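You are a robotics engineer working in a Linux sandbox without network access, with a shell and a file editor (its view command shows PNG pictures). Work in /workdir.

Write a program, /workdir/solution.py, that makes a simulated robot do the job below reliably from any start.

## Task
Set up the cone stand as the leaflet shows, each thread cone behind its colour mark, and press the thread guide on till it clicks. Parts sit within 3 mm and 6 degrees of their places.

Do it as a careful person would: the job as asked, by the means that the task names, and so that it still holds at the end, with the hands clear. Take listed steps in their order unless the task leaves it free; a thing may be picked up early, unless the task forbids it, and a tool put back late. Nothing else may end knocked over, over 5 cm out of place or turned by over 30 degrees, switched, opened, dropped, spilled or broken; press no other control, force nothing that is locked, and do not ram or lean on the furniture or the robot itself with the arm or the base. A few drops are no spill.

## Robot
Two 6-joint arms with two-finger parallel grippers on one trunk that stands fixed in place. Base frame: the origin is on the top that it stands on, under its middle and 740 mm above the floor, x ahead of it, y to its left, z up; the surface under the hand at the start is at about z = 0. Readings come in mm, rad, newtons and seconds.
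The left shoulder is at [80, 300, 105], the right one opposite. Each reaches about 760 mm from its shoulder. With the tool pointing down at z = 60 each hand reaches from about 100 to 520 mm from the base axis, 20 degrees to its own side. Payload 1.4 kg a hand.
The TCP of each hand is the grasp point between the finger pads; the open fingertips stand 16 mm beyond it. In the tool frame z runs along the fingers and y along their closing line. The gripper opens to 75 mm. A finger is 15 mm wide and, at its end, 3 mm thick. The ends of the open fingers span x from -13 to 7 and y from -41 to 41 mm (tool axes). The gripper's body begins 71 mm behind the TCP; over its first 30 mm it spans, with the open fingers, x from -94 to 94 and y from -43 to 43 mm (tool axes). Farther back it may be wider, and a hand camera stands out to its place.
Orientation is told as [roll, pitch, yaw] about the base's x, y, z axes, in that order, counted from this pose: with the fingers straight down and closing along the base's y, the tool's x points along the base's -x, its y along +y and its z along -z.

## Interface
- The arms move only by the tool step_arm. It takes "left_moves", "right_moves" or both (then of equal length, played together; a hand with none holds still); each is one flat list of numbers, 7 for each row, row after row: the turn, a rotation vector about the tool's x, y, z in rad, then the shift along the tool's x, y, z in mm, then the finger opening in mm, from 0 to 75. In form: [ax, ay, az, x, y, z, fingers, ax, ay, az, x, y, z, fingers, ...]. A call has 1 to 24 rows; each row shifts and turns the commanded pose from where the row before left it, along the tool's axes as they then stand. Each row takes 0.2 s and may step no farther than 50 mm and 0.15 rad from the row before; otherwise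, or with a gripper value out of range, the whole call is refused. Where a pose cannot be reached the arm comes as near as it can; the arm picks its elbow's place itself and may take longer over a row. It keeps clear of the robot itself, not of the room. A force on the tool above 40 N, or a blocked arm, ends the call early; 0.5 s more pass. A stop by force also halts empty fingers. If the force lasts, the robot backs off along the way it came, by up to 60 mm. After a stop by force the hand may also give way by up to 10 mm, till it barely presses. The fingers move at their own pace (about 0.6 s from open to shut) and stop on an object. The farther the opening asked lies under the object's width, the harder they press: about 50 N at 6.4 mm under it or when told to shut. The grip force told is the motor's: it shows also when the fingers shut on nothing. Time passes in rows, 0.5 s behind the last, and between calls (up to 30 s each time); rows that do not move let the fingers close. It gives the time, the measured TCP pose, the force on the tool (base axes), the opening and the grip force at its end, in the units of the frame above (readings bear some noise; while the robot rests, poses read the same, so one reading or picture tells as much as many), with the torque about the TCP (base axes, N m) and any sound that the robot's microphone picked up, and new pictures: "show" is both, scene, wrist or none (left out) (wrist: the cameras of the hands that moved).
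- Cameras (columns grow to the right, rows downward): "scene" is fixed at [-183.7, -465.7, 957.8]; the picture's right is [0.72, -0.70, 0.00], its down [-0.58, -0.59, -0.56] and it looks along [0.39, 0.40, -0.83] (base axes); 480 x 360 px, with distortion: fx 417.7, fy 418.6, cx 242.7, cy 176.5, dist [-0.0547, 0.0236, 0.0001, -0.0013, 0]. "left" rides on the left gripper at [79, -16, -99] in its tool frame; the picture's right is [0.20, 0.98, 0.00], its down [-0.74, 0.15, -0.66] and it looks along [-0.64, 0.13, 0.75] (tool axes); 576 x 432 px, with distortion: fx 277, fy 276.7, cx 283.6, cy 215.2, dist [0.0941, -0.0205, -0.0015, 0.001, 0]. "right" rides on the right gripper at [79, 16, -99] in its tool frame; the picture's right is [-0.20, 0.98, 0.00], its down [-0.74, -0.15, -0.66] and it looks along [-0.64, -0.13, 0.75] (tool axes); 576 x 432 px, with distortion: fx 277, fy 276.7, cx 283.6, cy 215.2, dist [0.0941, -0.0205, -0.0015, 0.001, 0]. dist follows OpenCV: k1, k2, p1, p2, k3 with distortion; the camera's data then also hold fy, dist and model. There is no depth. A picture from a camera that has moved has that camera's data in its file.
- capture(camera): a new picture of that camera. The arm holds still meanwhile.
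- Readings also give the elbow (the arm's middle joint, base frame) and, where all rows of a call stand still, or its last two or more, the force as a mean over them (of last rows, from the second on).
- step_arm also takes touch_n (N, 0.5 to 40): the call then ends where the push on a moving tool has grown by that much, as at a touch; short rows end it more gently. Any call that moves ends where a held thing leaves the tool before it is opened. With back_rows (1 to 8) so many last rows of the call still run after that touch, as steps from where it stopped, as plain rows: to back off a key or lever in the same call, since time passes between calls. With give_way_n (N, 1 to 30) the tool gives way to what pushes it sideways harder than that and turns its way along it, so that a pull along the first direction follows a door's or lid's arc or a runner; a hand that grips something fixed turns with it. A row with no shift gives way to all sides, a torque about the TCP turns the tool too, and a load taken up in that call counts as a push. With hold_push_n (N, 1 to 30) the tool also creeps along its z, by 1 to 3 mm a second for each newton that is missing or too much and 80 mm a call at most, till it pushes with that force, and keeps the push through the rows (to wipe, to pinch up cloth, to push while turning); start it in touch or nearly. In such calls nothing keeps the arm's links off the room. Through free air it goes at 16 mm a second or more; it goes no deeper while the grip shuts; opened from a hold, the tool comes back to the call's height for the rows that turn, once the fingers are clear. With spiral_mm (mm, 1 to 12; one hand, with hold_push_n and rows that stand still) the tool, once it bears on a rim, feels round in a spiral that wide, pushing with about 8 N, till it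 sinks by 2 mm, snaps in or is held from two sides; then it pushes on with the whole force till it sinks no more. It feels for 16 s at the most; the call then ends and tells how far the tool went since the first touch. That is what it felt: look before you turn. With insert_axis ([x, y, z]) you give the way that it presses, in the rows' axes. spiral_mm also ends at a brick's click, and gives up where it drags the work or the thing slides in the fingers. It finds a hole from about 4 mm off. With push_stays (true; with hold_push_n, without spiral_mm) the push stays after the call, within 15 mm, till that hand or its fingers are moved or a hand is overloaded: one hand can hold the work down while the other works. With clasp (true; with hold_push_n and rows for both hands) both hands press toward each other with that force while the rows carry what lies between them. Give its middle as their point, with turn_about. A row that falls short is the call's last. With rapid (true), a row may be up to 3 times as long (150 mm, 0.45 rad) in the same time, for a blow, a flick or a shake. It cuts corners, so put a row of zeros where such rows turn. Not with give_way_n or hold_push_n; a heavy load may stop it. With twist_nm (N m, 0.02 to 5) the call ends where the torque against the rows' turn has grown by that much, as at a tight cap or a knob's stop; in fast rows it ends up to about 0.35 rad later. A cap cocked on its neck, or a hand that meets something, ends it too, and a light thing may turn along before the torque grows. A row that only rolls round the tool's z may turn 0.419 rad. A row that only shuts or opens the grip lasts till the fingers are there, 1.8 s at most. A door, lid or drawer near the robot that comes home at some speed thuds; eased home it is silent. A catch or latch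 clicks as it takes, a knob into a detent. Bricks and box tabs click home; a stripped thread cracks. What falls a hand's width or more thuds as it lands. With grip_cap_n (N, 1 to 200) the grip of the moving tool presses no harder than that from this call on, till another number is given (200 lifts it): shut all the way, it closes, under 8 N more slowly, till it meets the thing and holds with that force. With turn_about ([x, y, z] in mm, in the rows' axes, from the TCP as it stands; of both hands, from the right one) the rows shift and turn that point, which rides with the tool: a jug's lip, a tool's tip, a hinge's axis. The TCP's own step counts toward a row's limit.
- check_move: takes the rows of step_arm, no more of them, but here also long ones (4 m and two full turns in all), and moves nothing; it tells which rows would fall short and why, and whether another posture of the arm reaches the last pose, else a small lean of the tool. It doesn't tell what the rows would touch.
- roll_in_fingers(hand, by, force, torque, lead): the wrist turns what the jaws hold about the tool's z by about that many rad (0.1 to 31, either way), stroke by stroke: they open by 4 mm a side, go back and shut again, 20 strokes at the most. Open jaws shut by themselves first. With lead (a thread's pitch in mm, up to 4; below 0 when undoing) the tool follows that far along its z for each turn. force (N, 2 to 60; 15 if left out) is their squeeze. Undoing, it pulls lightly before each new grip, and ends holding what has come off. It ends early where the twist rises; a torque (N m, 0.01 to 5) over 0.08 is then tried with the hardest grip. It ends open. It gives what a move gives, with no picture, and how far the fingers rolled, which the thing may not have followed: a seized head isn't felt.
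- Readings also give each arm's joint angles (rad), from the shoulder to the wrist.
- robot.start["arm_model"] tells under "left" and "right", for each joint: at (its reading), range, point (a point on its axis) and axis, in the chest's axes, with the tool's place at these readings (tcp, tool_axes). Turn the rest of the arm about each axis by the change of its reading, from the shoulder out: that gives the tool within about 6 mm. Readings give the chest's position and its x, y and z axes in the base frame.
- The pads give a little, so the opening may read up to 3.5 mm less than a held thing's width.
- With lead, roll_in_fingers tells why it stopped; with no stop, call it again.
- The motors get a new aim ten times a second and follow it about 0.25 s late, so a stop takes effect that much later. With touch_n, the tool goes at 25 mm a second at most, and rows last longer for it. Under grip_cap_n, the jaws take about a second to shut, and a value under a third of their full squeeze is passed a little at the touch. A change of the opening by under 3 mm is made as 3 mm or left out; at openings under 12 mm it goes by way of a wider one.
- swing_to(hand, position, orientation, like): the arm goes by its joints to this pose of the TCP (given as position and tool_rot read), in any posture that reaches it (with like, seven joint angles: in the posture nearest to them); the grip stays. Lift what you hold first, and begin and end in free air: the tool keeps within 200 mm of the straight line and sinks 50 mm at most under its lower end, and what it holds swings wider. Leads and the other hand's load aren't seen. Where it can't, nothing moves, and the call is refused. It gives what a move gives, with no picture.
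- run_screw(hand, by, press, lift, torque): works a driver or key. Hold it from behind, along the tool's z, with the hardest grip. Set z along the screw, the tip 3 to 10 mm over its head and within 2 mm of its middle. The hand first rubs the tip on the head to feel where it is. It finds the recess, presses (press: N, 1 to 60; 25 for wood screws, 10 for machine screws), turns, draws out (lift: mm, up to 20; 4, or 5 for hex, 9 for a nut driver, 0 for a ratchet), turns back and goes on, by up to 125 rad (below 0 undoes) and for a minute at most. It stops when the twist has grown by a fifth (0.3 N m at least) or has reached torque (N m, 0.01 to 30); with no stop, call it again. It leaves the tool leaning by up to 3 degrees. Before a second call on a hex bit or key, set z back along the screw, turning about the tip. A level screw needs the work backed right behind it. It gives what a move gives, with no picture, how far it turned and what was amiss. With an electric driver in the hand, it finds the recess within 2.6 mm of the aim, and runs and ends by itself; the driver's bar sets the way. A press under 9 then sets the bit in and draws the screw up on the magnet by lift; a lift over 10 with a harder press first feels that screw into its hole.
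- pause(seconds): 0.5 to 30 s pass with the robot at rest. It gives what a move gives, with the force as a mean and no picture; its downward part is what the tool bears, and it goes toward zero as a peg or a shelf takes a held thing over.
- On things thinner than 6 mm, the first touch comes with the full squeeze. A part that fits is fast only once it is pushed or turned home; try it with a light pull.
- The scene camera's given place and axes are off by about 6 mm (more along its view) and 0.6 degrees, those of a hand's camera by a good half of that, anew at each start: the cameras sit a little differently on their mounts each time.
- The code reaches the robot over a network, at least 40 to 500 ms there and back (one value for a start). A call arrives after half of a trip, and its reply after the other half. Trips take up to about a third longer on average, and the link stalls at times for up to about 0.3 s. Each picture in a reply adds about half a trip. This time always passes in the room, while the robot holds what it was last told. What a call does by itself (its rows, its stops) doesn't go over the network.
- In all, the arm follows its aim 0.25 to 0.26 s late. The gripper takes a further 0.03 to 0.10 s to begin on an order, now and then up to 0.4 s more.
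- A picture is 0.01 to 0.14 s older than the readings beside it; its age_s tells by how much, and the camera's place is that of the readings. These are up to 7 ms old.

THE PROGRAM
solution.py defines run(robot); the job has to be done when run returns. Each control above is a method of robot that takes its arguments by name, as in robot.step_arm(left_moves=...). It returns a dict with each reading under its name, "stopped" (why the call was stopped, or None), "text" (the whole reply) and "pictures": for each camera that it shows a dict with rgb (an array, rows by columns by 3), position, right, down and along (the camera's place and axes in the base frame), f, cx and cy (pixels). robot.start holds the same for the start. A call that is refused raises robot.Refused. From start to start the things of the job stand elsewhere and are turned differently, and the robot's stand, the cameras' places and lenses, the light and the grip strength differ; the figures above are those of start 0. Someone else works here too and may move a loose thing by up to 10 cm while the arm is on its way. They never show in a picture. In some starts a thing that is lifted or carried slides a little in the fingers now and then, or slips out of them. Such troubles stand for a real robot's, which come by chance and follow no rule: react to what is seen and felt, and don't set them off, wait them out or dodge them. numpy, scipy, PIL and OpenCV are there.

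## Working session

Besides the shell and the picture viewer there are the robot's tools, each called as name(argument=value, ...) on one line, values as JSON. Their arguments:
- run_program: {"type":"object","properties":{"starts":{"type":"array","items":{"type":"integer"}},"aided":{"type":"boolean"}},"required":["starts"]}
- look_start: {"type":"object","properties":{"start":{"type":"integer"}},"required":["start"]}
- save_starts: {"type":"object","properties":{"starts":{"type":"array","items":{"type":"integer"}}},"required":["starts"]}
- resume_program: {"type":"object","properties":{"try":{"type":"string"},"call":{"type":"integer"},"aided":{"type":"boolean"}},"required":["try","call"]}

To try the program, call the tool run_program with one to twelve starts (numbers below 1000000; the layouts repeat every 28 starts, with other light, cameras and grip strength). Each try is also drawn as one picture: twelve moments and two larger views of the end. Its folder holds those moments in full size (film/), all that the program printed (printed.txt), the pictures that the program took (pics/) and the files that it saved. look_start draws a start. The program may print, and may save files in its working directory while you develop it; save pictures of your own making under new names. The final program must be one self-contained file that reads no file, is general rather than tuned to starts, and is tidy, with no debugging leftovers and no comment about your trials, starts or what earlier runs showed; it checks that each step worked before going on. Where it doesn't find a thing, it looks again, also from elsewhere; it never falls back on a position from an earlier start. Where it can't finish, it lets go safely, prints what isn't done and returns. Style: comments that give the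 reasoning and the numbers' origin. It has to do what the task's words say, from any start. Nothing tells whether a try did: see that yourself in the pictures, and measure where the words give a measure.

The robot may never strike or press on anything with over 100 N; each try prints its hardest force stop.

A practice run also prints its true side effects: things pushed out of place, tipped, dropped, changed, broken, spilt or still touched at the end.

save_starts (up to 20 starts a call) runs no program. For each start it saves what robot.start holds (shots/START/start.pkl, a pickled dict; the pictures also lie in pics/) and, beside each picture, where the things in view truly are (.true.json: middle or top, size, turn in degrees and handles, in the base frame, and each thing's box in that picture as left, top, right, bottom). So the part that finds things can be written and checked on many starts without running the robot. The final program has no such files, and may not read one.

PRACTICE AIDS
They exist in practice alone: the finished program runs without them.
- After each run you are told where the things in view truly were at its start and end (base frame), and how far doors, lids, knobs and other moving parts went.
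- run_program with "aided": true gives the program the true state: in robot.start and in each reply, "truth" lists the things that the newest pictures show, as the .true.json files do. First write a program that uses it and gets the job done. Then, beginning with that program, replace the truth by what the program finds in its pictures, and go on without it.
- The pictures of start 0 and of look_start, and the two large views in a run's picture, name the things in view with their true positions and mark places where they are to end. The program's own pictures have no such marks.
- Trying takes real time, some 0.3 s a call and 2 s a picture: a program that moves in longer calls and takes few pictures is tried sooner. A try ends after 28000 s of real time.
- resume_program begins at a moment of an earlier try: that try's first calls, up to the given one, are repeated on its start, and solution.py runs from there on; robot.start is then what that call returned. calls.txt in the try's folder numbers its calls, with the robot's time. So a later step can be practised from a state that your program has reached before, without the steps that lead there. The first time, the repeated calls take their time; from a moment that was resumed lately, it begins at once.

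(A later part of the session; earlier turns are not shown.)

```bash
cd /workdir; cat src/e_plans.py
```

```text
# ---------------------------------------------------------------- planning

BACK_OFF = 55.0      # the open hand comes and goes along its fingers by this much
LIFT = 35.0          # takes any part off its peg or out of its socket (26 mm at most)
HOVER = 24.0         # a part waits this far over the tip of its seat to be measured
SUNK = 2.5           # flat supports count as this much lower, since fingertips must come close to them
ROOMY = 20.0         # the gap wanted on the way between places


class Scene:
    """The arms and all things known, with the questions of where a hand may go."""

    def __init__(self, arms):
        self.arms, self.things = arms, []
        self.stand = None         # the base, once it is found
        self.stand_found = True   # whether it was in its place when last looked for
        self.floor = 0.0          # the level up to which things may reach that are not known, or have been moved
        self.walls = []
        self.setbacks = []        # tool poses at which something went wrong; others are preferred
        self.random = np.random.default_rng(0)

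    def of(self, kind):
        return [t for t in self.things if t.kind is kind]

    def update(self):
        """Mounted parts go with the base, and held ones with their hand."""
        for thing in self.things:
            if thing.seat is not None:
                thing.place = self.stand.place @ thing.seat
        for arm in self.arms:
            if arm.load:
                arm.load.place = arm.tool @ inverse(arm.grip.tool)

    def loose(self):
        return [t for t in self.things if all(t is not arm.load for arm in self.arms)]

    def assembly(self):
        """The base and those mounted parts whose outlines help to locate it."""
        return [self.stand] + [t for t in self.things if t.seat is not None and t.kind.look != "dark"]

    def other(self, arm):
        return self.arms[arm is self.arms[0]]

    def fixtures(self, without=()):
        """The things, the arms' feet, and the pole of the scene camera between them."""
        solids = [lathe((50, 0), (50, 700), count=8) - 20 * X]
        solids += [lathe((55, 0), (55, 140), count=8) + arm.chain.foot for arm in self.arms]
        for thing in self.loose():
            if thing not in without:
                solids += [s - SUNK * UP * (k < thing.kind.flat) for k, s in enumerate(thing.solids())]
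        return solids

    def obstacles(self, arm=None, without=(), also=()):
        """What a hand must keep clear of; given an arm, the other arm as it stands is among it."""
        solids = self.fixtures(without) + self.walls + [block(3000, 3000, -100, -SUNK), *also]
        if arm:
            other = self.other(arm)
            solids += [b[0] for b in other.bodies(other.q[None])]
        return Obstacles(solids)

    def gaps(self, arm, q, obstacles):
        """For each posture, the gap to the obstacles and the height over what may stand unknown on the table."""
        bodies = arm.bodies(q)
        gap = np.minimum(obstacles.gap(bodies), arm.load_gap(q) if arm.load else FAR)
        return np.stack([gap, np.concatenate(bodies, 1)[..., 2].min(1) - self.floor], -1)

    def way(self, arm, goal):
        """Joint angles from where the arm is to `goal`, clear of everything; None if no such way is found.

        Tried are the straight way in joint space and ways bent at two points: first by raising the whole arm about
        its shoulder, then at random round the best so far.
        """
        start, obstacles = arm.q, self.obstacles(arm)
        length = norm((goal - start) * JOINT_REACH)
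        t = np.linspace(0, 1, int(length / 22) + 10)
        t = 0.5 * t + 0.5 * t * t * (3 - 2 * t)         # gentler at both ends
        bends = np.array([np.interp(t, (0, 0.22, 0.78, 1), hat) for hat in ((0, 1, 0, 0), (0, 0, 1, 0))]).T
        ends, ramp = self.gaps(arm, np.array([start, goal]), obstacles), 0.3 * length * t[:, None]
        if ends[1, 0] < -3:
            return None
        wanted = np.minimum(ROOMY, np.minimum(ends[0] + ramp, ends[1] + ramp[::-1])).ravel()
        rooms = np.minimum(0.02, arm.room(np.array([start, goal])).min() - 1e-6)
        raises = np.zeros((16, 2, 6))
        raises[..., 1] = -grid((0.0, 0.1, 0.22, 0.4), (0.0, 0.1, 0.22, 0.4))
        best, best_cost, best_short = None, np.inf, np.inf
        for attempt in range(9):
            if attempt < 2:
                trials = raises[1:] if attempt else raises[:1]
            else:
                trials = best + self.random.normal(size=(24, 2, 6)) * (0.15, 0.15, 0.2, 0.2, 0.15, 0.15) * (0.6 + attempt % 2)
            paths = start + np.outer(t, goal - start) + bends @ trials
            short = np.maximum(0, wanted - self.gaps(arm, paths.reshape(-1, 6), obstacles).reshape(len(paths), -1))
            cost = (short ** 2).sum(1) + 0.2 * norm(np.diff(paths, axis=1) * JOINT_REACH).sum(1)
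            cost = cost + 1e6 * (arm.room(paths).min(1) < rooms)
            if cost.min() < best_cost:
                k = cost.argmin()
                best, best_cost, path = trials[k], cost[k], paths[k]
                best_short = (short[k] / np.maximum(wanted, 6)).max() if best_cost < 1e6 else np.inf
            if best_short < (0.15 if attempt < 3 else 0.4):
                break
        return path[1:] if best_short < 0.6 else None

    def viewpoints(self, arm, point, distance, seen=(), through=(), also=(), across=None, steep=0.65):
        """Joint angles from which the arm's camera has a free view of a point, best first.

        The point is put into the near half of the picture, which the fingers leave free. The things in `through`
        don't count as blocking the view, and the solids in `also` are kept clear of. Preferred are postures unlike
        those in `seen`, lines of sight 60 degrees off the direction `across`, and those whose sine is at least `steep`.
        """
        heading = np.arctan2(*(point - arm.chain.foot)[1::-1])
        yaw, tilt, roll, down, aside = self.random.uniform((-110, -20, -30, 3, -25), (110, 75, 30, 22, 25), (12000, 5)).T * DEG
        stretch = self.random.uniform(-0.25, 0.85, len(yaw))       # from 0.8 to 2.3 times the distance wished for
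        tools = aimed(heading + yaw, tilt) @ about(X, roll)
        sight = unit(np.c_[np.tan(aside), -np.tan(down), np.ones(len(yaw))]) * distance * np.exp(stretch)[:, None]
        tools = shifted(tools, point - where(tools @ arm.mount @ pose(sight)))
        eyes, q = where(tools @ arm.mount), arm.angles_for(tools)
        cost = arm.strain(tools) + 3 * stretch ** 2 + 5 * aside ** 2 + 6 * (down - 18 * DEG) ** 2 + 0.1 * norm(q - arm.q)
        cost += 4 * np.maximum(0, steep - unit(eyes - point)[:, 2])
        for earlier in seen:
            cost += 2.5 * np.exp(-(norm(q - earlier) / 0.6) ** 2)
        if across is not None:
            cost += 4 * (np.abs(unit((eyes - point) * (1, 1, 0)) @ across) - 0.5) ** 2
        order = np.argsort(cost)[:np.isfinite(cost).sum()]
        other, obstacles = self.other(arm), self.obstacles(arm, also=also)
        screens = Obstacles(self.fixtures(through) + [b[0] for b in other.bodies(other.q[None], loaded=False)])
        for batch in np.array_split(order, max(1, len(order) // 100)):
            if len(batch):
                line = np.stack([eyes[batch], point + 35 * unit(eyes[batch] - point)], 1)
                free = (self.gaps(arm, q[batch], obstacles).min(1) > ROOMY) & (screens.gap([line]) > 0)
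                yield from q[batch[free]]

    def spare_places(self, thing, stances):
        """Poses on the bare table, within reach of both hands or where the part is, with room for it all round."""
        spots = np.vstack([grid(np.arange(110, 450, 30), np.arange(-330, 331, 30), (0,)), where(thing.place) * (1, 1, 0)])
        places = shifted(stances[None], spots[:, None]).reshape(-1, 4, 4)
        fixtures, solids = Obstacles(self.fixtures([thing])), [apply(places, s) for s in thing.kind.solids]
        gaps = np.minimum(fixtures.gap(solids[:1]), 2 * fixtures.gap(solids))       # a rod may reach over a tray
        return places[gaps > 14], (FAR - gaps[gaps > 14]) / FAR

    def misgivings(self, tools):
        """A cost for tool poses that are like those of earlier setbacks."""
        steps = [step_between(tool, tools) * (4, 4, 4, 0.02, 0.02, 0.02) for tool in self.setbacks]
        return sum(2 * np.exp(-norm(step) ** 2) for step in steps)

    def route(self, thing, seat=None):
        """The next leg of the best way for a part to the pose `seat`, or else to the table; None if there is none."""
        kind = thing.kind
        yaws = about(UP, circle(12))
        usual = kind.stances[:1] if kind.round else yaws[:6] @ kind.stances[0]
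        choices = [[], usual, [*usual, *(y @ s for s in kind.stances[1:2] for y in yaws)]]
        if thing not in self.loose():       # if all else fails, it is put down as it hangs in the fingers
            choices.append(yaws @ shifted(thing.place, -where(thing.place) * (1, 1, 0) - np.vstack(thing.solids())[:, 2].min() * UP))
        for stances in choices:
            spare, crowding = self.spare_places(thing, np.reshape(stances, (-1, 4, 4)))
            holds = Holds(self, thing, np.concatenate([[thing.place, thing.place if seat is None else seat], spare]))
            goals = np.r_[False, seat is not None, [seat is None] * len(spare)].astype(bool)
            leg = holds.first_leg(np.r_[0, 0, RELAY_COST + crowding], goals)
            if leg and (len(stances) or leg.cost < RELAY_COST):
                break
        return leg

    def pressing(self, point):
        """The best arm and tool pose for pressing down on a point with shut fingers, or None."""
        ways = grid(circle(24), np.arange(0, 71, 10) * DEG)
        tools = pose(point) @ aimed(ways[:, 0], ways[:, 1]) @ pose(-FINGERTIP)
        raised, obstacles, options = shifted(tools, BACK_OFF * UP), self.obstacles(without=self.of(GUIDE) + self.of(MAST)), []
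        for arm in self.arms:
            q = arm.angles_for(tools)
            cost = arm.strain(tools, 0.07) + arm.strain(raised) + ways[:, 1] ** 2 + self.misgivings(tools)
            fine = (arm.room(q + HARDEST_PUSH * arm.yielding(q)) > 0) & (obstacles.gap(arm.bodies(q, 0)) > 15)
            options += [(c, arm, tool) for c, tool in zip(cost[fine], tools[fine]) if np.isfinite(c)]
        return min(options, key=lambda option: option[0])[1:] if options else None


Leg = namedtuple("Leg", "cost arm grip take give last")      # `take` and `give` are the tool's poses at its two ends
JOINT_REACH = np.array([400, 450, 350, 240, 170, 90])    # about how far the hand moves for a radian of each joint
RELAY_COST = 3.0                                         # as much as a grip with a very flat view


class Holds:
    """The costs of holding a part, by [place, arm, grip, turn]. Gaps are costly to check and added only on demand.

    Place 0 is where the part is, place 1 its seat, the others are on the table.
    """

    def __init__(self, scene, thing, places):
        kind, holders = thing.kind, [arm for arm in scene.arms if arm.load is thing]
        self.scene, self.kind, self.places = scene, kind, places
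        self.grips = grips = [arm.grip for arm in holders] + kind.grips
        self.obstacles, self.checked = scene.obstacles(without=[thing]), set()
        self.tools = places[:, None, None] @ kind.turns @ np.array([g.tool for g in grips])[:, None]
        self.rises = np.where(np.arange(len(places)) == 1, kind.depth + HOVER, LIFT)
        self.cost = np.full((len(places), 2) + self.tools.shape[1:3], np.inf)
        # A grip never comes out quite as planned, so plans keep a reserve that the grip in hand may use up.
        self.planned = np.arange(len(grips)) >= len(holders)
        for a, arm in enumerate(scene.arms):
            margins = np.zeros(self.tools.shape[:3]) + np.where(self.planned, 0.07, 0.015)[:, None]
            cost = arm.strain(self.tools, margins)
            near = np.isfinite(cost)
            for stop in self.stops(self.tools[near], self.rises[np.nonzero(near)[0]]):
                cost[near] += 0.5 * arm.strain(stop, margins[near])
            cost[near] += scene.misgivings(self.tools[near])
            self.cost[:, a] = cost + 0.3 * np.array([g.cost for g in grips])[:, None]
        self.cost[1:2] += np.array([g.cost for g in grips])[:, None]
        for arm in holders:       # a part in the hand can start out only as it is held
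            self.cost[0] = np.inf
            self.cost[0, scene.arms.index(arm), 0] = 0
            self.checked |= {(0, 0), (0, 1)}

    @staticmethod
    def stops(tools, rises):
        return tools @ pose(-BACK_OFF * UP), shifted(tools, np.multiply.outer(rises, UP))

    def check(self, p, a):
        """Adds the cost of narrow gaps at one place, for one arm; tells whether that was still to do."""
        if (p, a) in self.checked:
            return False
        self.checked.add((p, a))
        arm, cost = self.scene.arms[a], self.cost[p, a]
        for g, grip in enumerate(self.grips):
            near = np.isfinite(cost[g])
            if near.any():
                tools = shifted(self.tools[p, g, near], (0 if self.planned[g] else 6) * UP)
                backed, raised = self.stops(tools, self.rises[p])
                swept = arm.angles_for(np.concatenate([tools, tools @ pose(-BACK_OFF / 2 * UP), backed, raised]))
                bodies = arm.bodies(swept, grip.width + self.kind.play, loaded=False)
                gap = self.obstacles.gap(bodies).reshape(4, -1).min(0)
                cost[g, near] += np.where(gap > (1 if self.planned[g] else -2), 2 * np.maximum(0, 1 - gap / 12) ** 2, np.inf)
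        return True

    def first_leg(self, tolls, goals):
        """The first leg of the cheapest chain of up to four from place 0 to one of the goals, or None."""
        while True:
            cost = self.cost.min(3).reshape(len(self.places), -1)
            rest = np.where(goals, 0, np.inf)       # the cost from each place on
            links = []
            for _ in range(4):
                arrive = cost + (rest + tolls)[:, None]
                arrive[0] = np.inf
                through = cost + arrive.min(0)
                links.append((through.argmin(1), arrive.argmin(0)))
                rest = np.where(goals, 0, through.min(1))
            if not np.isfinite(rest[0]):
                return None
            legs, p = [], 0
            for ways, ends in links[::-1]:
                if not goals[p]:
                    legs.append((p, *divmod(ways[p], len(self.grips)), ends[ways[p]]))
                    p = legs[-1][3]
            if not any([self.check(place, a) for p, a, _, end in legs for place in (p, end)]):
                _, a, g, end = legs[0]
                take, give = (self.tools[p, g, self.cost[p, a, g].argmin()] for p in (0, end))
                return Leg(rest[0], self.scene.arms[a], self.grips[g], take, give, end == 1)
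```

```bash
cd /workdir; cat src/f_seeing.py
```

```text
# ---------------------------------------------------------------- seeing

def fingers_kind(opening):
    """The fingers' outlines; farther back than these, the real fingers are rounded."""
    solids = finger_solids(opening)
    keeps = (lambda p, eye: p[:, 2] > -10.4,
             lambda p, eye: (p[:, 2] < -11.8) & (p[:, 2] > np.where(p[:, 0] < -5, -24, -38)))
    return Kind("fingers", "dark", solids, [Outline(s, DARK, keep=keeps[k % 2]) for k, s in enumerate(solids)])


def levelled(place):
    return about(UP, yaw_of(place), where(place))


class Calibration:
    """Finds the arms' errors from sightings of things that stand on the table, all seen from several postures."""

    def __init__(self, arms):
        self.arms, self.sightings, self.cuts, self.cost = arms, [], set(), 0.0

    def add(self, view, landmark, seen):
        """A landmark that someone has moved shows as a jump in the misfit; its sightings are then cut in two."""
        weight = np.linalg.cholesky(np.linalg.inv(seen.doubt + spread((0.12, 0.12, 1e4 if seen.kind.round else 0.12), 0.6))).T
        self.sightings.append((view.arm, view.reading, landmark, inverse(view.camera) @ seen.place, weight))
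        best = self.solve(self.cuts)
        if best[0] > self.cost + 30:
            options = [self.solve(self.cuts | {k}) for k, s in enumerate(self.sightings) if s[2] is landmark]
            best = min([(best[0] - 15, *best[1:])] + options[1:], key=lambda option: option[0])
        self.cost, self.cuts, errors, places = best
        for arm, values in zip(self.arms, errors):
            arm.errors = values
        for (_, _, thing, _, _), place in zip(self.sightings, places):
            thing.place = place

    def solve(self, cuts):
        arms, readings, landmarks, seen, weights = zip(*self.sightings)
        readings, seen, weights = np.array(readings), np.array(seen), np.array(weights)
        keys = [(id(mark), sum(c <= k and landmarks[c] is mark for c in cuts)) for k, mark in enumerate(landmarks)]
        firsts = [keys.index(key) for key in dict.fromkeys(keys)]
        index = np.array([firsts.index(keys.index(key)) for key in keys])
        mine = [np.array([a is arm for a in arms]) for arm in self.arms]
        # A tray or the base lies flat on the table; a cone stands on its tray or, less likely, beside it.
        sizes = np.array([(1e-4, 1e-4, 1, 100, 100, 0.2) if landmarks[k].kind.flat else (0.01, 0.01, 1, 100, 100, 2)
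                          for k in firsts])

        def believed(errors):
            cameras = np.empty_like(seen)
            for arm, rows, values in zip(self.arms, mine, errors):
                if rows.any():
                    cameras[rows] = arm.true_camera(readings[rows], values)
            return cameras @ seen

        guesses = levelled(believed([arm.errors for arm in self.arms])[firsts])
        guesses[:, 2, 3] = [0 if landmarks[k].kind.flat else BOARD_TOP for k in firsts]
        split = 2 * len(ERROR_SIZES)

        def unpack(x):
            return x[:split].reshape(2, -1) * ERROR_SIZES, nudged(guesses, x[split:].reshape(-1, 6) * sizes)[index]

        def misfit(x):
            errors, places = unpack(x)
            return np.r_[(weights @ step_between(believed(errors), places)[..., None]).ravel(), x]

        start = np.r_[np.ravel([arm.errors / ERROR_SIZES for arm in self.arms]), np.zeros(sizes.size)]
        result = least_squares(misfit, start, loss="soft_l1", f_scale=3, x_scale="jac", ftol=1e-3, max_nfev=20)
        return (result.cost, cuts, *unpack(result.x))


UNKNOWN_HEIGHT = 120.0      # the cones' tops; only the mast and the leaflet are taller
TABLE = ((60, 640), (-780, 480))      # x and y of what the hands can reach on it


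class Eyes:
    """Takes pictures and keeps the scene's things in line with them."""

    def __init__(self, robot, scene):
        self.robot, self.scene = robot, scene
        self.postures = {arm: [] for arm in scene.arms}      # from where each arm has looked round lately

    def measure_mount(self, arm, picture):
        """The camera sits some 3 mm off its given place; the fingers in its picture show where."""
        fingers, = fit([View(picture, arm.given_mount)], [Thing(fingers_kind(arm.width), HERE, spread(0.3, 3.6))],
                       reaches=(14, 10, 7, 5, 3, 2))
        if fingers.support > arm.mount_support:
            arm.mount, arm.mount_support = inverse(fingers.place) @ arm.given_mount, fingers.support

    def picture(self, arm):
        picture = self.robot.capture(camera=arm.side)["pictures"][arm.side]
        arm.reading = camera_of(picture) @ inverse(arm.given_mount)
        if arm.mount_support < 0.85 and arm.width > 70:
            self.measure_mount(arm, picture)
        self.scene.update()
        view, other = View(picture, arm.camera), self.scene.other(arm)
        view.arm, view.reading = arm, arm.reading
        view.blot(view.free, [b[0] for b in arm.bodies(arm.q[None], loaded=False)[:5]], 4)
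        view.blot(view.free, [b[0] for b in other.bodies(other.q[None], loaded=False)], 3)
        return view

    def travel(self, arm, goal):
        """Moves an arm to these joint angles if there is a clear way."""
        path = self.scene.way(arm, goal)
        if path is not None:
            arm.follow(path)
        return path is not None

    def go_to_see(self, arm, point, distance, **wishes):
        """Brings an arm's camera before a point; tells whether that could be done."""
        return any(self.travel(arm, goal) for goal in islice(self.scene.viewpoints(arm, point, distance, **wishes), 3))

    def look_round(self, arm, point, count):
        """Up to `count` views of the things round a point, each from a new posture."""
        near = [t for t in self.scene.things if norm((where(t.place) - point)[:2]) < 100]
        for _ in range(0 if arm.load else count):
            self.park(self.scene.other(arm))
            if self.go_to_see(arm, point, 260, seen=self.postures[arm], through=near):
                self.postures[arm] = self.postures[arm][-7:] + [arm.q]
                view = self.picture(arm)
                view.blot(view.free, [s for a in self.scene.arms if a.load for s in a.load.solids()], 6)
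                yield view

    def park(self, arm):
        """Folds an arm up at its own side, high over the trays. An arm with a load stays where it is."""
        tool = about(UP, arm.sign * 50 * DEG, arm.chain.foot) @ shifted(aimed(0, 32 * DEG), (190, 0, 225))
        if not arm.load and norm(arm.angles_for(tool) - arm.q) > 0.1:
            self.travel(arm, arm.angles_for(tool))

    @staticmethod
    def candidates(views, kind, stances, known=(), area=TABLE):
        """Rough poses of a kind, best first; what the `known` things of the same look cover does not count."""
        greys = {"dark": ("dark",), "metal": ("dark", "pale", "metal"), "pale": ("pale",)}.get(kind.look, (kind.look,))
        alike = [s for t in known if t.kind.look in greys for s in t.solids()]
        images = [view.blot(view.likeness(kind.look), alike, 2) for view in views]
        spots = grid(*(np.arange(*ends, kind.pitch) for ends in area), (0,))
        if len(kind.cores) == 1 and not kind.flat:     # most spots are ruled out by the look of the middle alone
            centres = spots + apply(stances, kind.middle).mean(0)
            votes = np.array([view.lookup(image, view.local(centres)) / norm(view.local(centres)) ** 2
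                              for view, image in zip(views, images)])
            spots = spots[votes.sum(0) > 0.1 * np.abs(votes).sum(0)]
        return sweep(views, images, kind, stances, spots, (10 if kind is GUIDE else 50) * DEG)    # its hub tells no heading

    def sight(self, view, kind, last=None):
        """A landmark in a single view whose camera may be degrees and centimetres off."""
        if last is None:
            stances = kind.headed(HERE)
            middle, reach = where(view.camera) + 240 * unit(view.camera[:3, 2] * (1, 1, 0)), 230
        else:          # 100 mm for someone's doing, and some more for the arm's error
            stances = about(UP, yaw_of(last) + np.arange(-30, 31, 5) * DEG)[:1 if kind.round else None]
            middle, reach = where(last), 130
        guesses = self.candidates([view], kind, shifted(stances, BOARD_TOP * kind.round * UP),
                                  area=middle[:2, None] + (-reach, reach))
        found = [fit([view], [Thing(kind, guess, spread(4, 20))], reaches=(16, 11, 7, 5, 3, 2, 2))[0]
                 for guess in islice(guesses, 4)]
        best = max(found, key=lambda t: t.count * t.support, default=None)
        return best if best and best.support > 0.66 and best.count > (30 if kind.round else 70) else None

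    def survey(self):
        """Finds the base, the pad tray and the cones, and calibrates both arms on them; returns the views."""
        scene, (left, right) = self.scene, self.scene.arms
        scene.floor, scene.things = UNKNOWN_HEIGHT, []
        calibration, landmarks, views = Calibration(scene.arms), {}, []
        plain, cones = base(), list(CONES.values())

        def study(view, kinds):
            views.append(view)
            for kind in kinds:
                view.camera = view.arm.camera
                found = self.sight(view, kind, landmarks[kind].place if kind in landmarks else None)
                if found:
                    if kind not in landmarks:
                        landmarks[kind] = Thing(kind, found.place)
                        scene.things.append(landmarks[kind])
                    calibration.add(view, landmarks[kind], found)

        def middle(kinds):
            return np.mean([apply(landmarks[k].place, k.middle) for k in kinds if k in landmarks], 0)

        for arm, kinds, heading in ((left, [FULL_TRAY], -15), (right, cones, -30), (right, [plain], 40)):
            for aside, radius in ((0, 130), (-28, 130), (28, 130), (0, 210), (-45, 190), (45, 190)):
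                if not all(kind in landmarks for kind in kinds):
                    if self.travel(arm, arm.angles_for(arm.drawn_in((heading + aside) * DEG, radius))):
                        study(self.picture(arm), kinds)
            if not any(kind in landmarks for kind in kinds):
                raise Trouble(f"the {kinds[0].name} is not to be seen")
        # The table stands in a corner, whose right wall is 235 mm or more past the middle of the cones. Till the
        # leaflet is found, a wider one is taken to stand close behind the base.
        scene.walls = [block(3000, 200, 0, 1000) + (middle(cones)[1] - 210 - 100) * Y,
                       LEAFLET.solids[0] * (1, 1.5, 1) + middle([plain]) + 140 * X]
        for arm, kinds, count in ((right, [plain], 4), (right, cones, 3), (right, [FULL_TRAY], 1), (left, [plain], 4),
                                  (left, [FULL_TRAY], 4)):
            for view in self.look_round(arm, middle(kinds), count):
                study(view, kinds)
        for view in views:
            view.camera = view.arm.true_camera(view.reading, view.arm.errors)
        scene.stand, tray = landmarks[plain], landmarks[FULL_TRAY]
        tray.kind = TRAY
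        scene.things += [Thing(PAD, tray.place @ pose(p)) for p in PAD_PLACES] + [Thing(MAST, tray.place @ pose(MAST_PLACE))]
        return views

    def read_marks(self, views):
        """The colours of the base's marks, in the order of the spindles."""
        spots = apply(self.scene.stand.place, np.array([m.mean(0) for m in marks()]))
        likes = {colour: sum(v.lookup(v.likeness(colour), v.local(spots)) for v in views) for colour in CONES}
        return max(permutations(CONES), key=lambda order: sum(likes[colour][k] for k, colour in enumerate(order)))

    @staticmethod
    def refine(views, kind, guess, others):
        """Fits one thing in the views that show it best."""
        doubt = spread(10, 6) if isinstance(kind, Part) else spread((0.2, 0.2, 4), (8, 8, 0.7))
        if kind is MAST and lean_of(guess) < 10 * DEG:      # it mirrors the wood, but it stands only in a socket
            doubt = spread(0.7, 2)
        chosen = [views[k] for k in clearest(views, apply(guess, np.vstack(kind.cores)), 3)] or views[-1:]
        found = [fit(chosen, [Thing(kind, guess @ twist, doubt)], others, reaches=(10, 10, 7, 4, 3, 2))[0]
                 for twist in (HERE, *kind.lookalikes)]
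        return max(found, key=lambda thing: thing.support + 0.1 * (thing is found[0]))

    def detect(self, views, kind, number, known, area=TABLE, stances=None):
        """Up to `number` things of a kind that the views show, besides the `known` things."""
        found = []

        def offer(thing, enough):
            """False fits have up to half of their outline met, true ones mostly over three quarters."""
            middle = apply(thing.place, kind.middle)
            apart = all(norm(middle - apply(t.place, t.kind.middle)) > 22 for t in known + found if t.kind.look == kind.look)
            if len(found) < number and apart and thing.support > enough and thing.count > 35:
                found.append(thing)

        for group in stances or [shifted(kind.headed(s), z * UP) for s in kind.stances for z in kind.levels]:
            tried = []
            for guess in islice(self.candidates(views, kind, group, known + found, area), 30 if kind is GUIDE else 6 + 2 * number):
                tried.append(self.refine(views, kind, guess, known + found))
                offer(tried[-1], 0.8)
                if len(found) == number:
                    return found
            for thing in sorted(tried, key=lambda t: -t.support)[:2 * number]:
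                offer(self.refine(views, kind, thing.place, known + found), 0.6)
            if len(found) == number:
                break
        return found

    def fills(self, views, thing):
        """Whether a thing's look fills its outline; that tells more than edges do where dark stands on dark."""
        others = [s for t in self.scene.loose() if t not in (thing, self.scene.stand) for s in t.solids()]
        hits = []
        for view in views:
            inside = cv2.erode(1 - view.blot(np.ones_like(view.free), thing.solids()[:1], 1), np.ones((7, 7), np.uint8))
            hits += list(view.likeness(thing.kind.look)[view.blot(inside & view.free, others, 1) > 0] > -0.5)
        return len(hits) < 60 or np.mean(hits) > 0.75

    def confirm(self, views, thing):
        """Whether a thing is still there, which holds unless near views show otherwise. Its pose is kept up."""
        kind = thing.kind
        views = [v for v in views if norm(apply(thing.place, kind.middle) - where(v.camera)) < 380 + kind.radius]
        if not views or (thing.seat is not None and kind is HOLDER):
            return self.fills(views, thing)
        found = self.refine(views, kind, thing.place, [t for t in self.scene.loose() if t is not thing])
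        if found.shown > 30 and not found.convincing:
            return False
        if found.shown > 30 and thing.seat is None:
            thing.place = found.place
        self.scene.update()
        return thing.seat is None or found.shown <= 30 or norm(where(found.place) - where(thing.place)) < 9

    def take_stock(self, views, doubted):
        """Brings the scene in line with these views. Returns the missing kinds of part, and the base if it is missing.

        Mounted parts can't get away, so only those in `doubted` are checked.
        """
        scene, missing = self.scene, []

        def seek(kind, near, stances=None, without=None):
            known = [t for t in scene.loose() if t is not without and not (without is scene.stand and t.seat is not None)]
            return self.detect(views, kind, 1, known, np.asarray(near)[:2, None] + (-130, 130), stances)

        for thing in [t for t in scene.loose() if not isinstance(t.kind, Part)]:     # faint things stay as known if not found
            if not self.confirm(views, thing):
                headings = about(UP, yaw_of(thing.place) + np.arange(-45, 46, 5) * DEG)
                found = seek(thing.kind, where(thing.place), [headings], thing)
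                thing.place = found[0].place if found else thing.place
                missing += [thing.kind] * (thing is scene.stand and not found)
                scene.update()
        for thing in [t for t in scene.loose() if isinstance(t.kind, Part) and (t.seat is None or t in doubted)]:
            if not self.confirm(views, thing):
                scene.things.remove(thing)
        aloft = {MAST: [scene.of(TRAY)[0].place @ pose(MAST_PLACE), scene.stand.place @ pose(PLATE_TOP * UP)],
                 GUIDE: [t.place @ pose((MAST_LENGTH - GUIDE.depth) * UP) for t in scene.of(MAST) if t.seat is not None]}
        for kind in (PAD, HOLDER, *CONES.values(), GUIDE, MAST):
            number = (len(SPINDLES) if kind in (PAD, HOLDER) else 1) - len(scene.of(kind))
            if number:
                found = [self.refine(views, kind, place, scene.loose()) for place in aloft.get(kind, ())]
                found = [t for t in found if t.support > 0.75 and t.count > 35][:1] or self.detect(views, kind, number, scene.loose())
                scene.things += found
                missing += [kind] * (len(found) < number)
        for kind, parts in ((CONE_TRAY, list(CONES.values())), (REST, [GUIDE])):
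            places = [where(t.place) for t in scene.things if t.kind in parts]
            if places and not scene.of(kind):
                scene.things += seek(kind, np.mean(places, 0))
        if not scene.of(LEAFLET):
            scene.things += seek(LEAFLET, where(scene.stand.place) + 230 * X, [about(UP, np.arange(-40, 41, 5) * DEG)])
        if scene.of(LEAFLET):
            del scene.walls[1:]
        return missing

    def search(self, spots, views=(), doubted=()):
        """Looks round these spots and takes stock; while something is missing, it looks farther afield."""
        scene, views, missing = self.scene, list(views), list(CONES.values())
        for stage in range(4):
            scene.floor = UNKNOWN_HEIGHT if set(missing) & set(CONES.values()) else 55.0     # a holder on a tray
            for arm in scene.arms:
                for spot in spots:
                    views += self.look_round(arm, spot, int(arm.sign * spot[1] > -180) + int(arm.sign * spot[1] > -40))
            before = scene.loose()
            missing = self.take_stock(views, doubted) if views else missing
            if not missing:
                break
            if stage == 0:      # where they were, or where their like are kept
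                homes = [TRAY if kind in (PAD, HOLDER, MAST) else REST if kind is GUIDE else CONE_TRAY for kind in missing]
                spots = [*spots[-1:], *(where(t.place) for t in before if t not in scene.things or t.kind in homes)][:4]
            else:
                spots = grid([(400,), (180,), ()][stage - 1], np.arange(-520, 400, 180), (20,))
        scene.floor = 55.0 if missing else 30.0
        scene.stand_found = scene.stand.kind not in missing
        if not scene.stand_found:
            raise Trouble("the base is not to be seen")

    @staticmethod
    def expected(thing, arm):
        """A thing as a fit's first guess. In a hand it is free mainly to pivot about the closing line, and to slide."""
        if not arm:
            return Thing(thing.kind, thing.place, spread(1 if thing.kind is MAST else 4, 3))
        to_part = carried(inverse(arm.grip.tool))
        doubt = spread((0.5, 1.2, 0.7) if thing.kind is MAST else (3, 4, 2), (2, 0.8, 2))
        return Thing(thing.kind.held, thing.place, to_part @ doubt @ to_part.T)

    @staticmethod
    def slipped(views, arm, guess, others):
        """The best fit for a load that has swung between the fingertips or slid down, sought in steps of 8 and 12 mm."""
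        pivot = arm.tool @ pose(PINCH)
        slips = grid(np.arange(-48, 49, 8), (0, 12, 24))
        places = pivot @ about(Y, slips[:, 0] / guess.kind.radius) @ inverse(pivot) @ guess.place
        found = [fit(views, [Thing(guess.kind, place, 2 * guess.doubt)], others, (14, 7, 3, 2), 2)[0]
                 for place in shifted(places, -slips[:, 1:] * UP)]
        return found[np.argmax([t.count / (t.shown + 5) for t in found] - slips.clip(-24, 24) ** 2 @ (1e-4, 2e-4))]

    def measure(self, views, thing, with_stand=False):
        """Refits a thing that should be about where it is believed to be, and the stand if asked; returns the fit."""
        scene = self.scene
        scene.update()
        arm = next((arm for arm in scene.arms if arm.load is thing), None)
        members = [t for t in scene.assembly() if with_stand and t is not thing]
        others = [t for t in scene.things if t is not thing and t not in members]
        # A cone has nearly 2 mm of play on its holder, the mast next to none in its socket.
        stand = [Thing(t.kind, t.place, spread(0.7, 3) if t is scene.stand else spread(0.1, 0.2) if t.kind is MAST
                       else spread(0.3, (1.2, 1.2, 0.4)), t.seat) for t in members]
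        guess, reaches = self.expected(thing, arm), (22, 10, 5, 3, 2, 2)
        found = fit(views, stand + [guess], others, reaches, 2)
        if arm and found[-1].support < 0.6:
            guess.place = self.slipped(views, arm, guess, others + found[:-1]).place
            again = fit(views, stand + [guess], others, reaches[1:], 1)
            found = again if again[-1].support > max(found[-1].support + 0.15, 0.67) else found
        if with_stand:
            scene.stand_found = found[0].convincing
            if not scene.stand_found:
                raise Trouble("the base is not where it was")
            scene.stand.place = found[0].place
        if not (found[-1].convincing or (arm and found[-1].support > 0.4)):       # the fingers feel that a load is there
            raise Trouble(f"the {thing.kind.name} is not where it was")
        thing.place = found[-1].place
        if arm:
            arm.grip = Grip(0 * UP, inverse(thing.place) @ arm.tool, 0 * UP, arm.grip.width)
        scene.update()
        return found[-1]
```

```bash
cd /workdir; cat src/g_job.py
```

```text
# ---------------------------------------------------------------- the job

class Seat(namedtuple("Seat", "kind stand offset")):
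    """Where a kind of part belongs on the base."""

    @property
    def place(self):
        return self.stand.place @ self.offset

    def miss(self, thing):
        """How far a part is above this seat, beside it, and turned from it."""
        step = step_between(self.place, self.kind.nearest(thing.place, self.place))
        return step[5], norm(step[3:5]), norm(step[:3])

    def over(self, arm, height):
        """The tool pose that holds the arm's load this high over the seat."""
        return self.kind.nearest(self.place @ pose(height * UP), arm.tool @ inverse(arm.grip.tool)) @ arm.grip.tool

    def take(self, thing):
        thing.place = self.kind.nearest(self.place, thing.place) if self.kind.round else self.place
        thing.seat = inverse(self.stand.place) @ thing.place


class Job:
    def __init__(self, robot):
        self.arms = [Arm(robot, side) for side in ("left", "right")]
        self.scene = Scene(self.arms)
        self.eyes = Eyes(robot, self.scene)
        self.colours = None                   # of the marks
        self.part, self.seat = None, None     # what is being worked on
        for arm in self.arms:
            self.eyes.measure_mount(arm, robot.start["pictures"][arm.side])

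    @property
    def carrier(self):
        return next((arm for arm in self.arms if arm.load), None)

    @property
    def clicked(self):
        return any(sound in arm.heard for arm in self.arms for sound in ("click", "snap"))

    def prepare(self):
        for arm in self.arms:      # straight up from between whatever is near, then back toward the shoulder
            arm.slide(shifted(aimed(yaw_of(arm.tool @ DOWNWARD), 15 * DEG), where(arm.tool) * (1, 1, 0) + 175 * UP))
            arm.slide(arm.drawn_in(arm.q[0], 170), 25)
        views = self.eyes.survey()
        self.colours = self.eyes.read_marks(views)
        self.scene.stand.kind = base(self.colours)
        self.eyes.search([], views[3:])

    def open_seats(self):
        """The empty seats of the first of the leaflet's steps that is not done."""
        on_pad, on_mast = PLATE_TOP + 8, PLATE_TOP + MAST_LENGTH - GUIDE.depth
        steps = [[(PAD, u, PLATE_TOP) for u in SPINDLES], [(HOLDER, u, on_pad) for u in SPINDLES],
                 [(CONES[colour], u, on_pad) for colour, u in zip(self.colours, SPINDLES)],
                 [(MAST, 0, PLATE_TOP)], [(GUIDE, 0, on_mast)]]
        self.scene.update()
        for step in steps:
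            empty = [Seat(kind, self.scene.stand, pose((u, 0, z))) for kind, u, z in step
                     if not any(t.seat is not None and abs(t.seat[0, 3] - u) < 1 for t in self.scene.of(kind))]
            if empty:
                return empty
        return []

    def choose(self, things):
        """One of these parts and a seat for it, with the first leg of its route; None if no part has one.

        Far seats come first, so that no hand has to reach over mounted parts; near parts, for the same reason.
        """
        pairs, best = [(thing, seat) for seat in self.open_seats() for thing in things if thing.kind is seat.kind], None
        stock = sum(where(thing.place) / len(pairs) for thing, _ in pairs)
        for thing, seat in sorted(pairs, key=lambda pair: (-norm(where(pair[1].place) - stock), where(pair[0].place)[0])):
            leg = self.scene.route(thing, seat.place)
            if leg and (best is None or leg.cost < best[2].cost):
                best = thing, seat, leg
            if best and (best[2].last or best[2].cost < 2 * RELAY_COST):
                break
        return best

    def advance(self):
        """Picks up a part unless one is held, and brings it to its seat or to a place on the way there."""
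        scene = self.scene
        if not self.carrier:
            self.part, free = None, [t for t in scene.things if isinstance(t.kind, Part) and t.seat is None]
            plate = Obstacles([apply(scene.stand.place, block(344, 96, 0, 100))])
            in_the_way = [t for t in free if plate.gap([s[None] for s in t.solids()])[0] < 0]
            self.part, self.seat, leg = self.choose(in_the_way) or self.choose(free) or (None, None, None)
            if not leg:
                raise Trouble(f"no {self.open_seats()[0].kind.name} is to be seen that can be brought to its place")
            scene.setbacks.append(leg.take)      # till it has turned out otherwise
            self.pick(leg.arm, self.part, leg.grip, leg.take)
            scene.setbacks.pop()
        leg = scene.route(self.part, self.seat.place) or scene.route(self.part)
        if not leg:
            raise Trouble(f"no room to put the {self.part.kind.name} down")
        scene.setbacks.append(leg.give)
        if leg.last:
            self.put_on(leg.arm, self.seat, leg.give)
        else:
            self.set_down(leg.arm, leg.give)
            self.look([leg.arm], self.part)
        scene.setbacks.pop()

    def go(self, arm, tool):
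        self.eyes.park(self.scene.other(arm))
        if not self.eyes.travel(arm, arm.angles_for(tool)):
            raise Trouble(f"no clear way for the {arm.side} hand")

    def look(self, arms, thing, with_stand=False):
        return self.eyes.measure([self.eyes.picture(arm) for arm in arms], thing, with_stand)

    def lift_off(self, arm):
        """Raises a load till it is clear of any spindle, peg or socket."""
        self.scene.update()
        thing, rise = arm.load, LIFT + 5 - np.vstack(arm.load.solids())[:, 2].min()
        for above, beside, _ in (seat.miss(thing) for seat in self.open_seats() if seat.kind is thing.kind):
            rise = max(rise, thing.kind.depth + HOVER - above) if beside < 25 else rise
        if rise > 5:
            arm.slide(shifted(arm.tool, rise * UP), 5)

    def pick(self, arm, thing, grip, tool):
        kind = thing.kind
        arm.fingers(grip.width + kind.play)
        self.go(arm, tool @ pose(-BACK_OFF * UP))
        for _ in range(3):       # seen from here, the part's pose bears the same error as the hand's
            self.look([arm], thing)
            thing.place = kind.nearest(thing.place, tool @ inverse(grip.tool))
            tool = thing.place @ grip.tool
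            if norm(where(tool @ pose(-BACK_OFF * UP)) - where(arm.tool)) < 7:
                break
            arm.slide(tool @ pose(-BACK_OFF * UP))
        if arm.approach(tool, tool[:3, 2], 1.5) > 4:
            raise Trouble(f"the fingers met something before the {kind.name}")
        arm.fingers(kind.shut, grip_cap_n=kind.squeeze)
        if not (kind.shut or grip.width) - 6 < arm.width < grip.width + 3:
            raise Trouble(f"the fingers did not shut on the {kind.name}")
        # The fingers centre the part and set it square between them; what they missed by otherwise stays.
        taken = nudged(grip.tool, step_between(tool, arm.tool) * (0, 1, 0, 1, 0, 1))
        arm.load, arm.grip = thing, Grip(0 * UP, taken, 0 * UP, grip.width)
        self.lift_off(arm)
        if kind is not MAST:      # its own hand's camera sees too little of the mast
            self.look([arm], thing)
        if norm(where(arm.grip.tool) - where(taken)) > 13:      # it would not stay in the fingers for long
            arm.sink(np.vstack(thing.solids())[:, 2].min() + 5)
            self.release(arm)
            raise Trouble(f"the {kind.name} slid in the fingers")

    def post_watcher(self, arm, seat, seen=()):
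        """Brings the other hand's camera to see the seat from the side, out of the carrying hand's way.

        Where the cones hide the socket, a view of the mast above them still tells where its foot is.
        """
        watcher, kind = self.scene.other(arm), seat.kind
        tip, seated = apply(seat.place, (kind.depth + HOVER / 2) * UP), seat.over(arm, 0)
        way = arm.angles_for(np.array([seat.over(arm, kind.depth / 2), seated, seated @ pose(-BACK_OFF * UP)]))
        wishes = dict(seen=seen, also=[solid for body in arm.bodies(way, loaded=False) for solid in body], steep=0.45,
                      across=unit((tip - where((watcher if seen else arm).camera)) * (1, 1, 0)))
        aims = ((0, 200), (70, 200)) if kind is MAST else ((0, 150),)
        return any(self.eyes.go_to_see(watcher, tip + higher * UP, distance, **wishes) for higher, distance in aims)

    def enter(self, arm, seat, cameras, thorough):
        """Lines the load up over its seat and lowers it by a part of the way; tells whether it went on."""
        thing, depth = arm.load, seat.kind.depth
        for _ in range(3):
            self.look(cameras, thing, True)
            miss = step_between(arm.tool, seat.over(arm, depth + HOVER))
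            if norm(miss[3:]) < 8 and norm(miss[:3]) < 2.5 * DEG:
                break
            if norm(miss[3:]) > 30 or norm(miss[:3]) > 12 * DEG:       # more than the room kept round the hand allows for
                raise Trouble(f"the {thing.kind.name} is far off its line")
            arm.slide(seat.over(arm, depth + HOVER), 4)
        arm.approach(seat.over(arm, depth + 13), -UP, 0.8)      # the joints' slack is then taken up as it will stay
        views = [self.eyes.picture(camera) for camera in cameras]
        if thorough and len(cameras) > 1 and self.post_watcher(arm, seat, [cameras[1].q]):
            views.append(self.eyes.picture(cameras[1]))
        self.eyes.measure(views, thing, True)
        arm.approach(seat.over(arm, depth + 3), -UP, 0.6)
        arm.sink((where(arm.tool) - where(seat.over(arm, depth - 14)))[2])
        above, beside, turned = seat.miss(self.look(cameras, thing, True))
        return above < depth - 6 and beside < 4.5 and turned < 10 * DEG

    def put_on(self, arm, seat, tool):
        scene, thing, kind = self.scene, arm.load, seat.kind
        self.go(arm, shifted(tool, (kind.depth + HOVER) * UP))
        cameras = [arm, scene.other(arm)] if self.post_watcher(arm, seat) else [arm]
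        for each in self.arms:      # only a click from now on counts
            each.heard = ""
        for attempt in range(3):      # the mast's foot is out of its own hand's sight, so that takes a third view
            if self.enter(arm, seat, cameras, attempt or kind is MAST):
                break
            self.lift_off(arm)
        else:
            raise Trouble(f"the {kind.name} does not go on")
        arm.sink(seat.miss(thing)[0] + 3)
        scene.update()
        if seat.miss(thing)[0] > 7:
            raise Trouble(f"the {kind.name} sticks on its way down")
        seat.take(thing)
        self.release(arm)
        if kind is HOLDER:
            if not self.eyes.fills([self.eyes.picture(arm)], thing):
                raise Trouble("the cone holder is not on its pad")
            return
        found = self.look(cameras, thing, True)
        if np.any(np.abs(seat.miss(found)) > (5, 5, 6 * DEG)):      # the task's limits, and 2 mm for the pictures' error
            thing.seat, thing.place = None, found.place
            raise Trouble(f"the {kind.name} does not sit right")

    def set_down(self, arm, tool):
        self.go(arm, shifted(tool, LIFT * UP))
        if not arm.approach(shifted(tool, 10 * UP), -UP, 3.0):
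            arm.sink((where(arm.tool) - where(tool))[2] + 8)
        self.release(arm)

    def release(self, arm):
        self.scene.update()
        opening = arm.grip.width + arm.load.kind.play
        arm.load = None
        arm.fingers(opening)
        arm.slide(arm.tool @ pose(-BACK_OFF * UP), 8)

    def press_guide(self):
        """Held by its rod, the guide would cant under a firm push. So the shut fingers press on the hub itself."""
        self.part = guide = self.scene.of(GUIDE)[0]
        top = apply(guide.place, HUB_TOP * UP)
        arm, tool = self.scene.pressing(top) or (None, None)
        if not arm:
            raise Trouble("no hand can press on the thread guide")
        self.scene.setbacks.append(tool)
        arm.fingers(40)
        self.go(arm, shifted(tool, BACK_OFF * UP))
        tool = shifted(tool, apply(self.look([arm], guide).place, HUB_TOP * UP) - top)
        arm.fingers(0)
        arm.approach(shifted(tool, 4 * UP), -UP)
        arm.sink(16, 7)
        arm.press(lambda: self.clicked)
        arm.slide(shifted(arm.tool, BACK_OFF * UP))
        if not self.clicked:
            raise Trouble("the thread guide did not click")

    def get_clear(self, arm):
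        """Takes a hand out of whatever it was in the middle of. It keeps a part that it still holds."""
        scene, thing = self.scene, arm.load
        arm.fingers(arm.opening)
        if thing and arm.holding:
            return self.lift_off(arm)
        if thing:
            scene.update()
            above, beside, _ = self.seat.miss(thing)
            if beside < 8 and above < thing.kind.depth + 2 * HOVER:      # it may have dropped into place
                self.seat.take(thing)
            else:
                scene.things.remove(thing)
        arm.load, obstacles = None, scene.obstacles(arm)
        if arm.opening < WIDE_OPEN and (thing or arm.holding):
            arm.fingers(max(arm.width, arm.grip.width if thing else 0) + 12)
        if obstacles.gap(arm.bodies(arm.q[None]))[0] < 15 or thing:
            ways = [between(arm.tool, shifted(arm.tool, BACK_OFF * way), 4) for way in (-arm.tool[:3, 2], UP)]
            ways = [way for way in ways if np.isfinite(arm.strain(way[-1], 0))]
            if ways:
                arm.slide(max(ways, key=lambda way: obstacles.gap(arm.bodies(arm.angles_for(way))).sum())[-1], 8)

    def put_aside(self, arm):
        leg = self.scene.route(arm.load)
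        if not leg:
            raise Trouble(f"no room to put the {arm.load.kind.name} down")
        self.set_down(arm, leg.give)

    def regain(self):
        """After a setback: frees the hands, and finds out where everything is now."""
        scene, part = self.scene, self.part
        for arm in self.arms:
            self.get_clear(arm)
        if self.carrier and part.kind is not MAST:
            try:
                self.look([self.carrier], part)
            except Trouble:       # it has turned in the fingers
                self.put_aside(self.carrier)
        if self.carrier and scene.stand_found:
            return
        spots = [where(t.place) * (1, 1, 0) for t in (scene.stand, None if self.carrier else part) if t]
        self.eyes.search(spots, doubted=[part])
        for seat in self.open_seats():
            for thing in scene.of(seat.kind):
                if thing.seat is None and thing in scene.loose() and np.all(np.abs(seat.miss(thing)) < (7, 7, 10 * DEG)):
                    seat.take(thing)

    def work(self):
        """Goes on with the job from wherever it stands."""
        if self.colours is None:
            self.prepare()
        else:
            self.regain()
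        while self.open_seats():
            self.advance()
        if not self.clicked:
            self.press_guide()

    def leave(self):
        """Puts down what is held and takes the hands away."""
        for arm in self.arms:
            self.get_clear(arm)
            if arm.load:
                self.put_aside(arm)
        for arm in self.arms:
            self.eyes.park(arm)
            arm.fingers(WIDE_OPEN)

    def report(self):
        if self.colours is None:
            return "Not done: nothing is set up, as the stand and its parts were not found."
        if self.open_seats():
            names = ", ".join(seat.kind.name for seat in self.open_seats())
            return f"Not done: still to go on are {names}, and the parts of any later steps."
        return "Done." if self.clicked else "Not done: the thread guide is on the mast, but it has not clicked."


def run(robot):
    job = Job(robot)
    for task, tries in ((job.work, 20), (job.leave, 3)):
        for _ in range(tries):
            try:
                task()
                break
            except (Trouble, robot.Refused) as trouble:
                print("Setback:", trouble)
    print(job.report())
```

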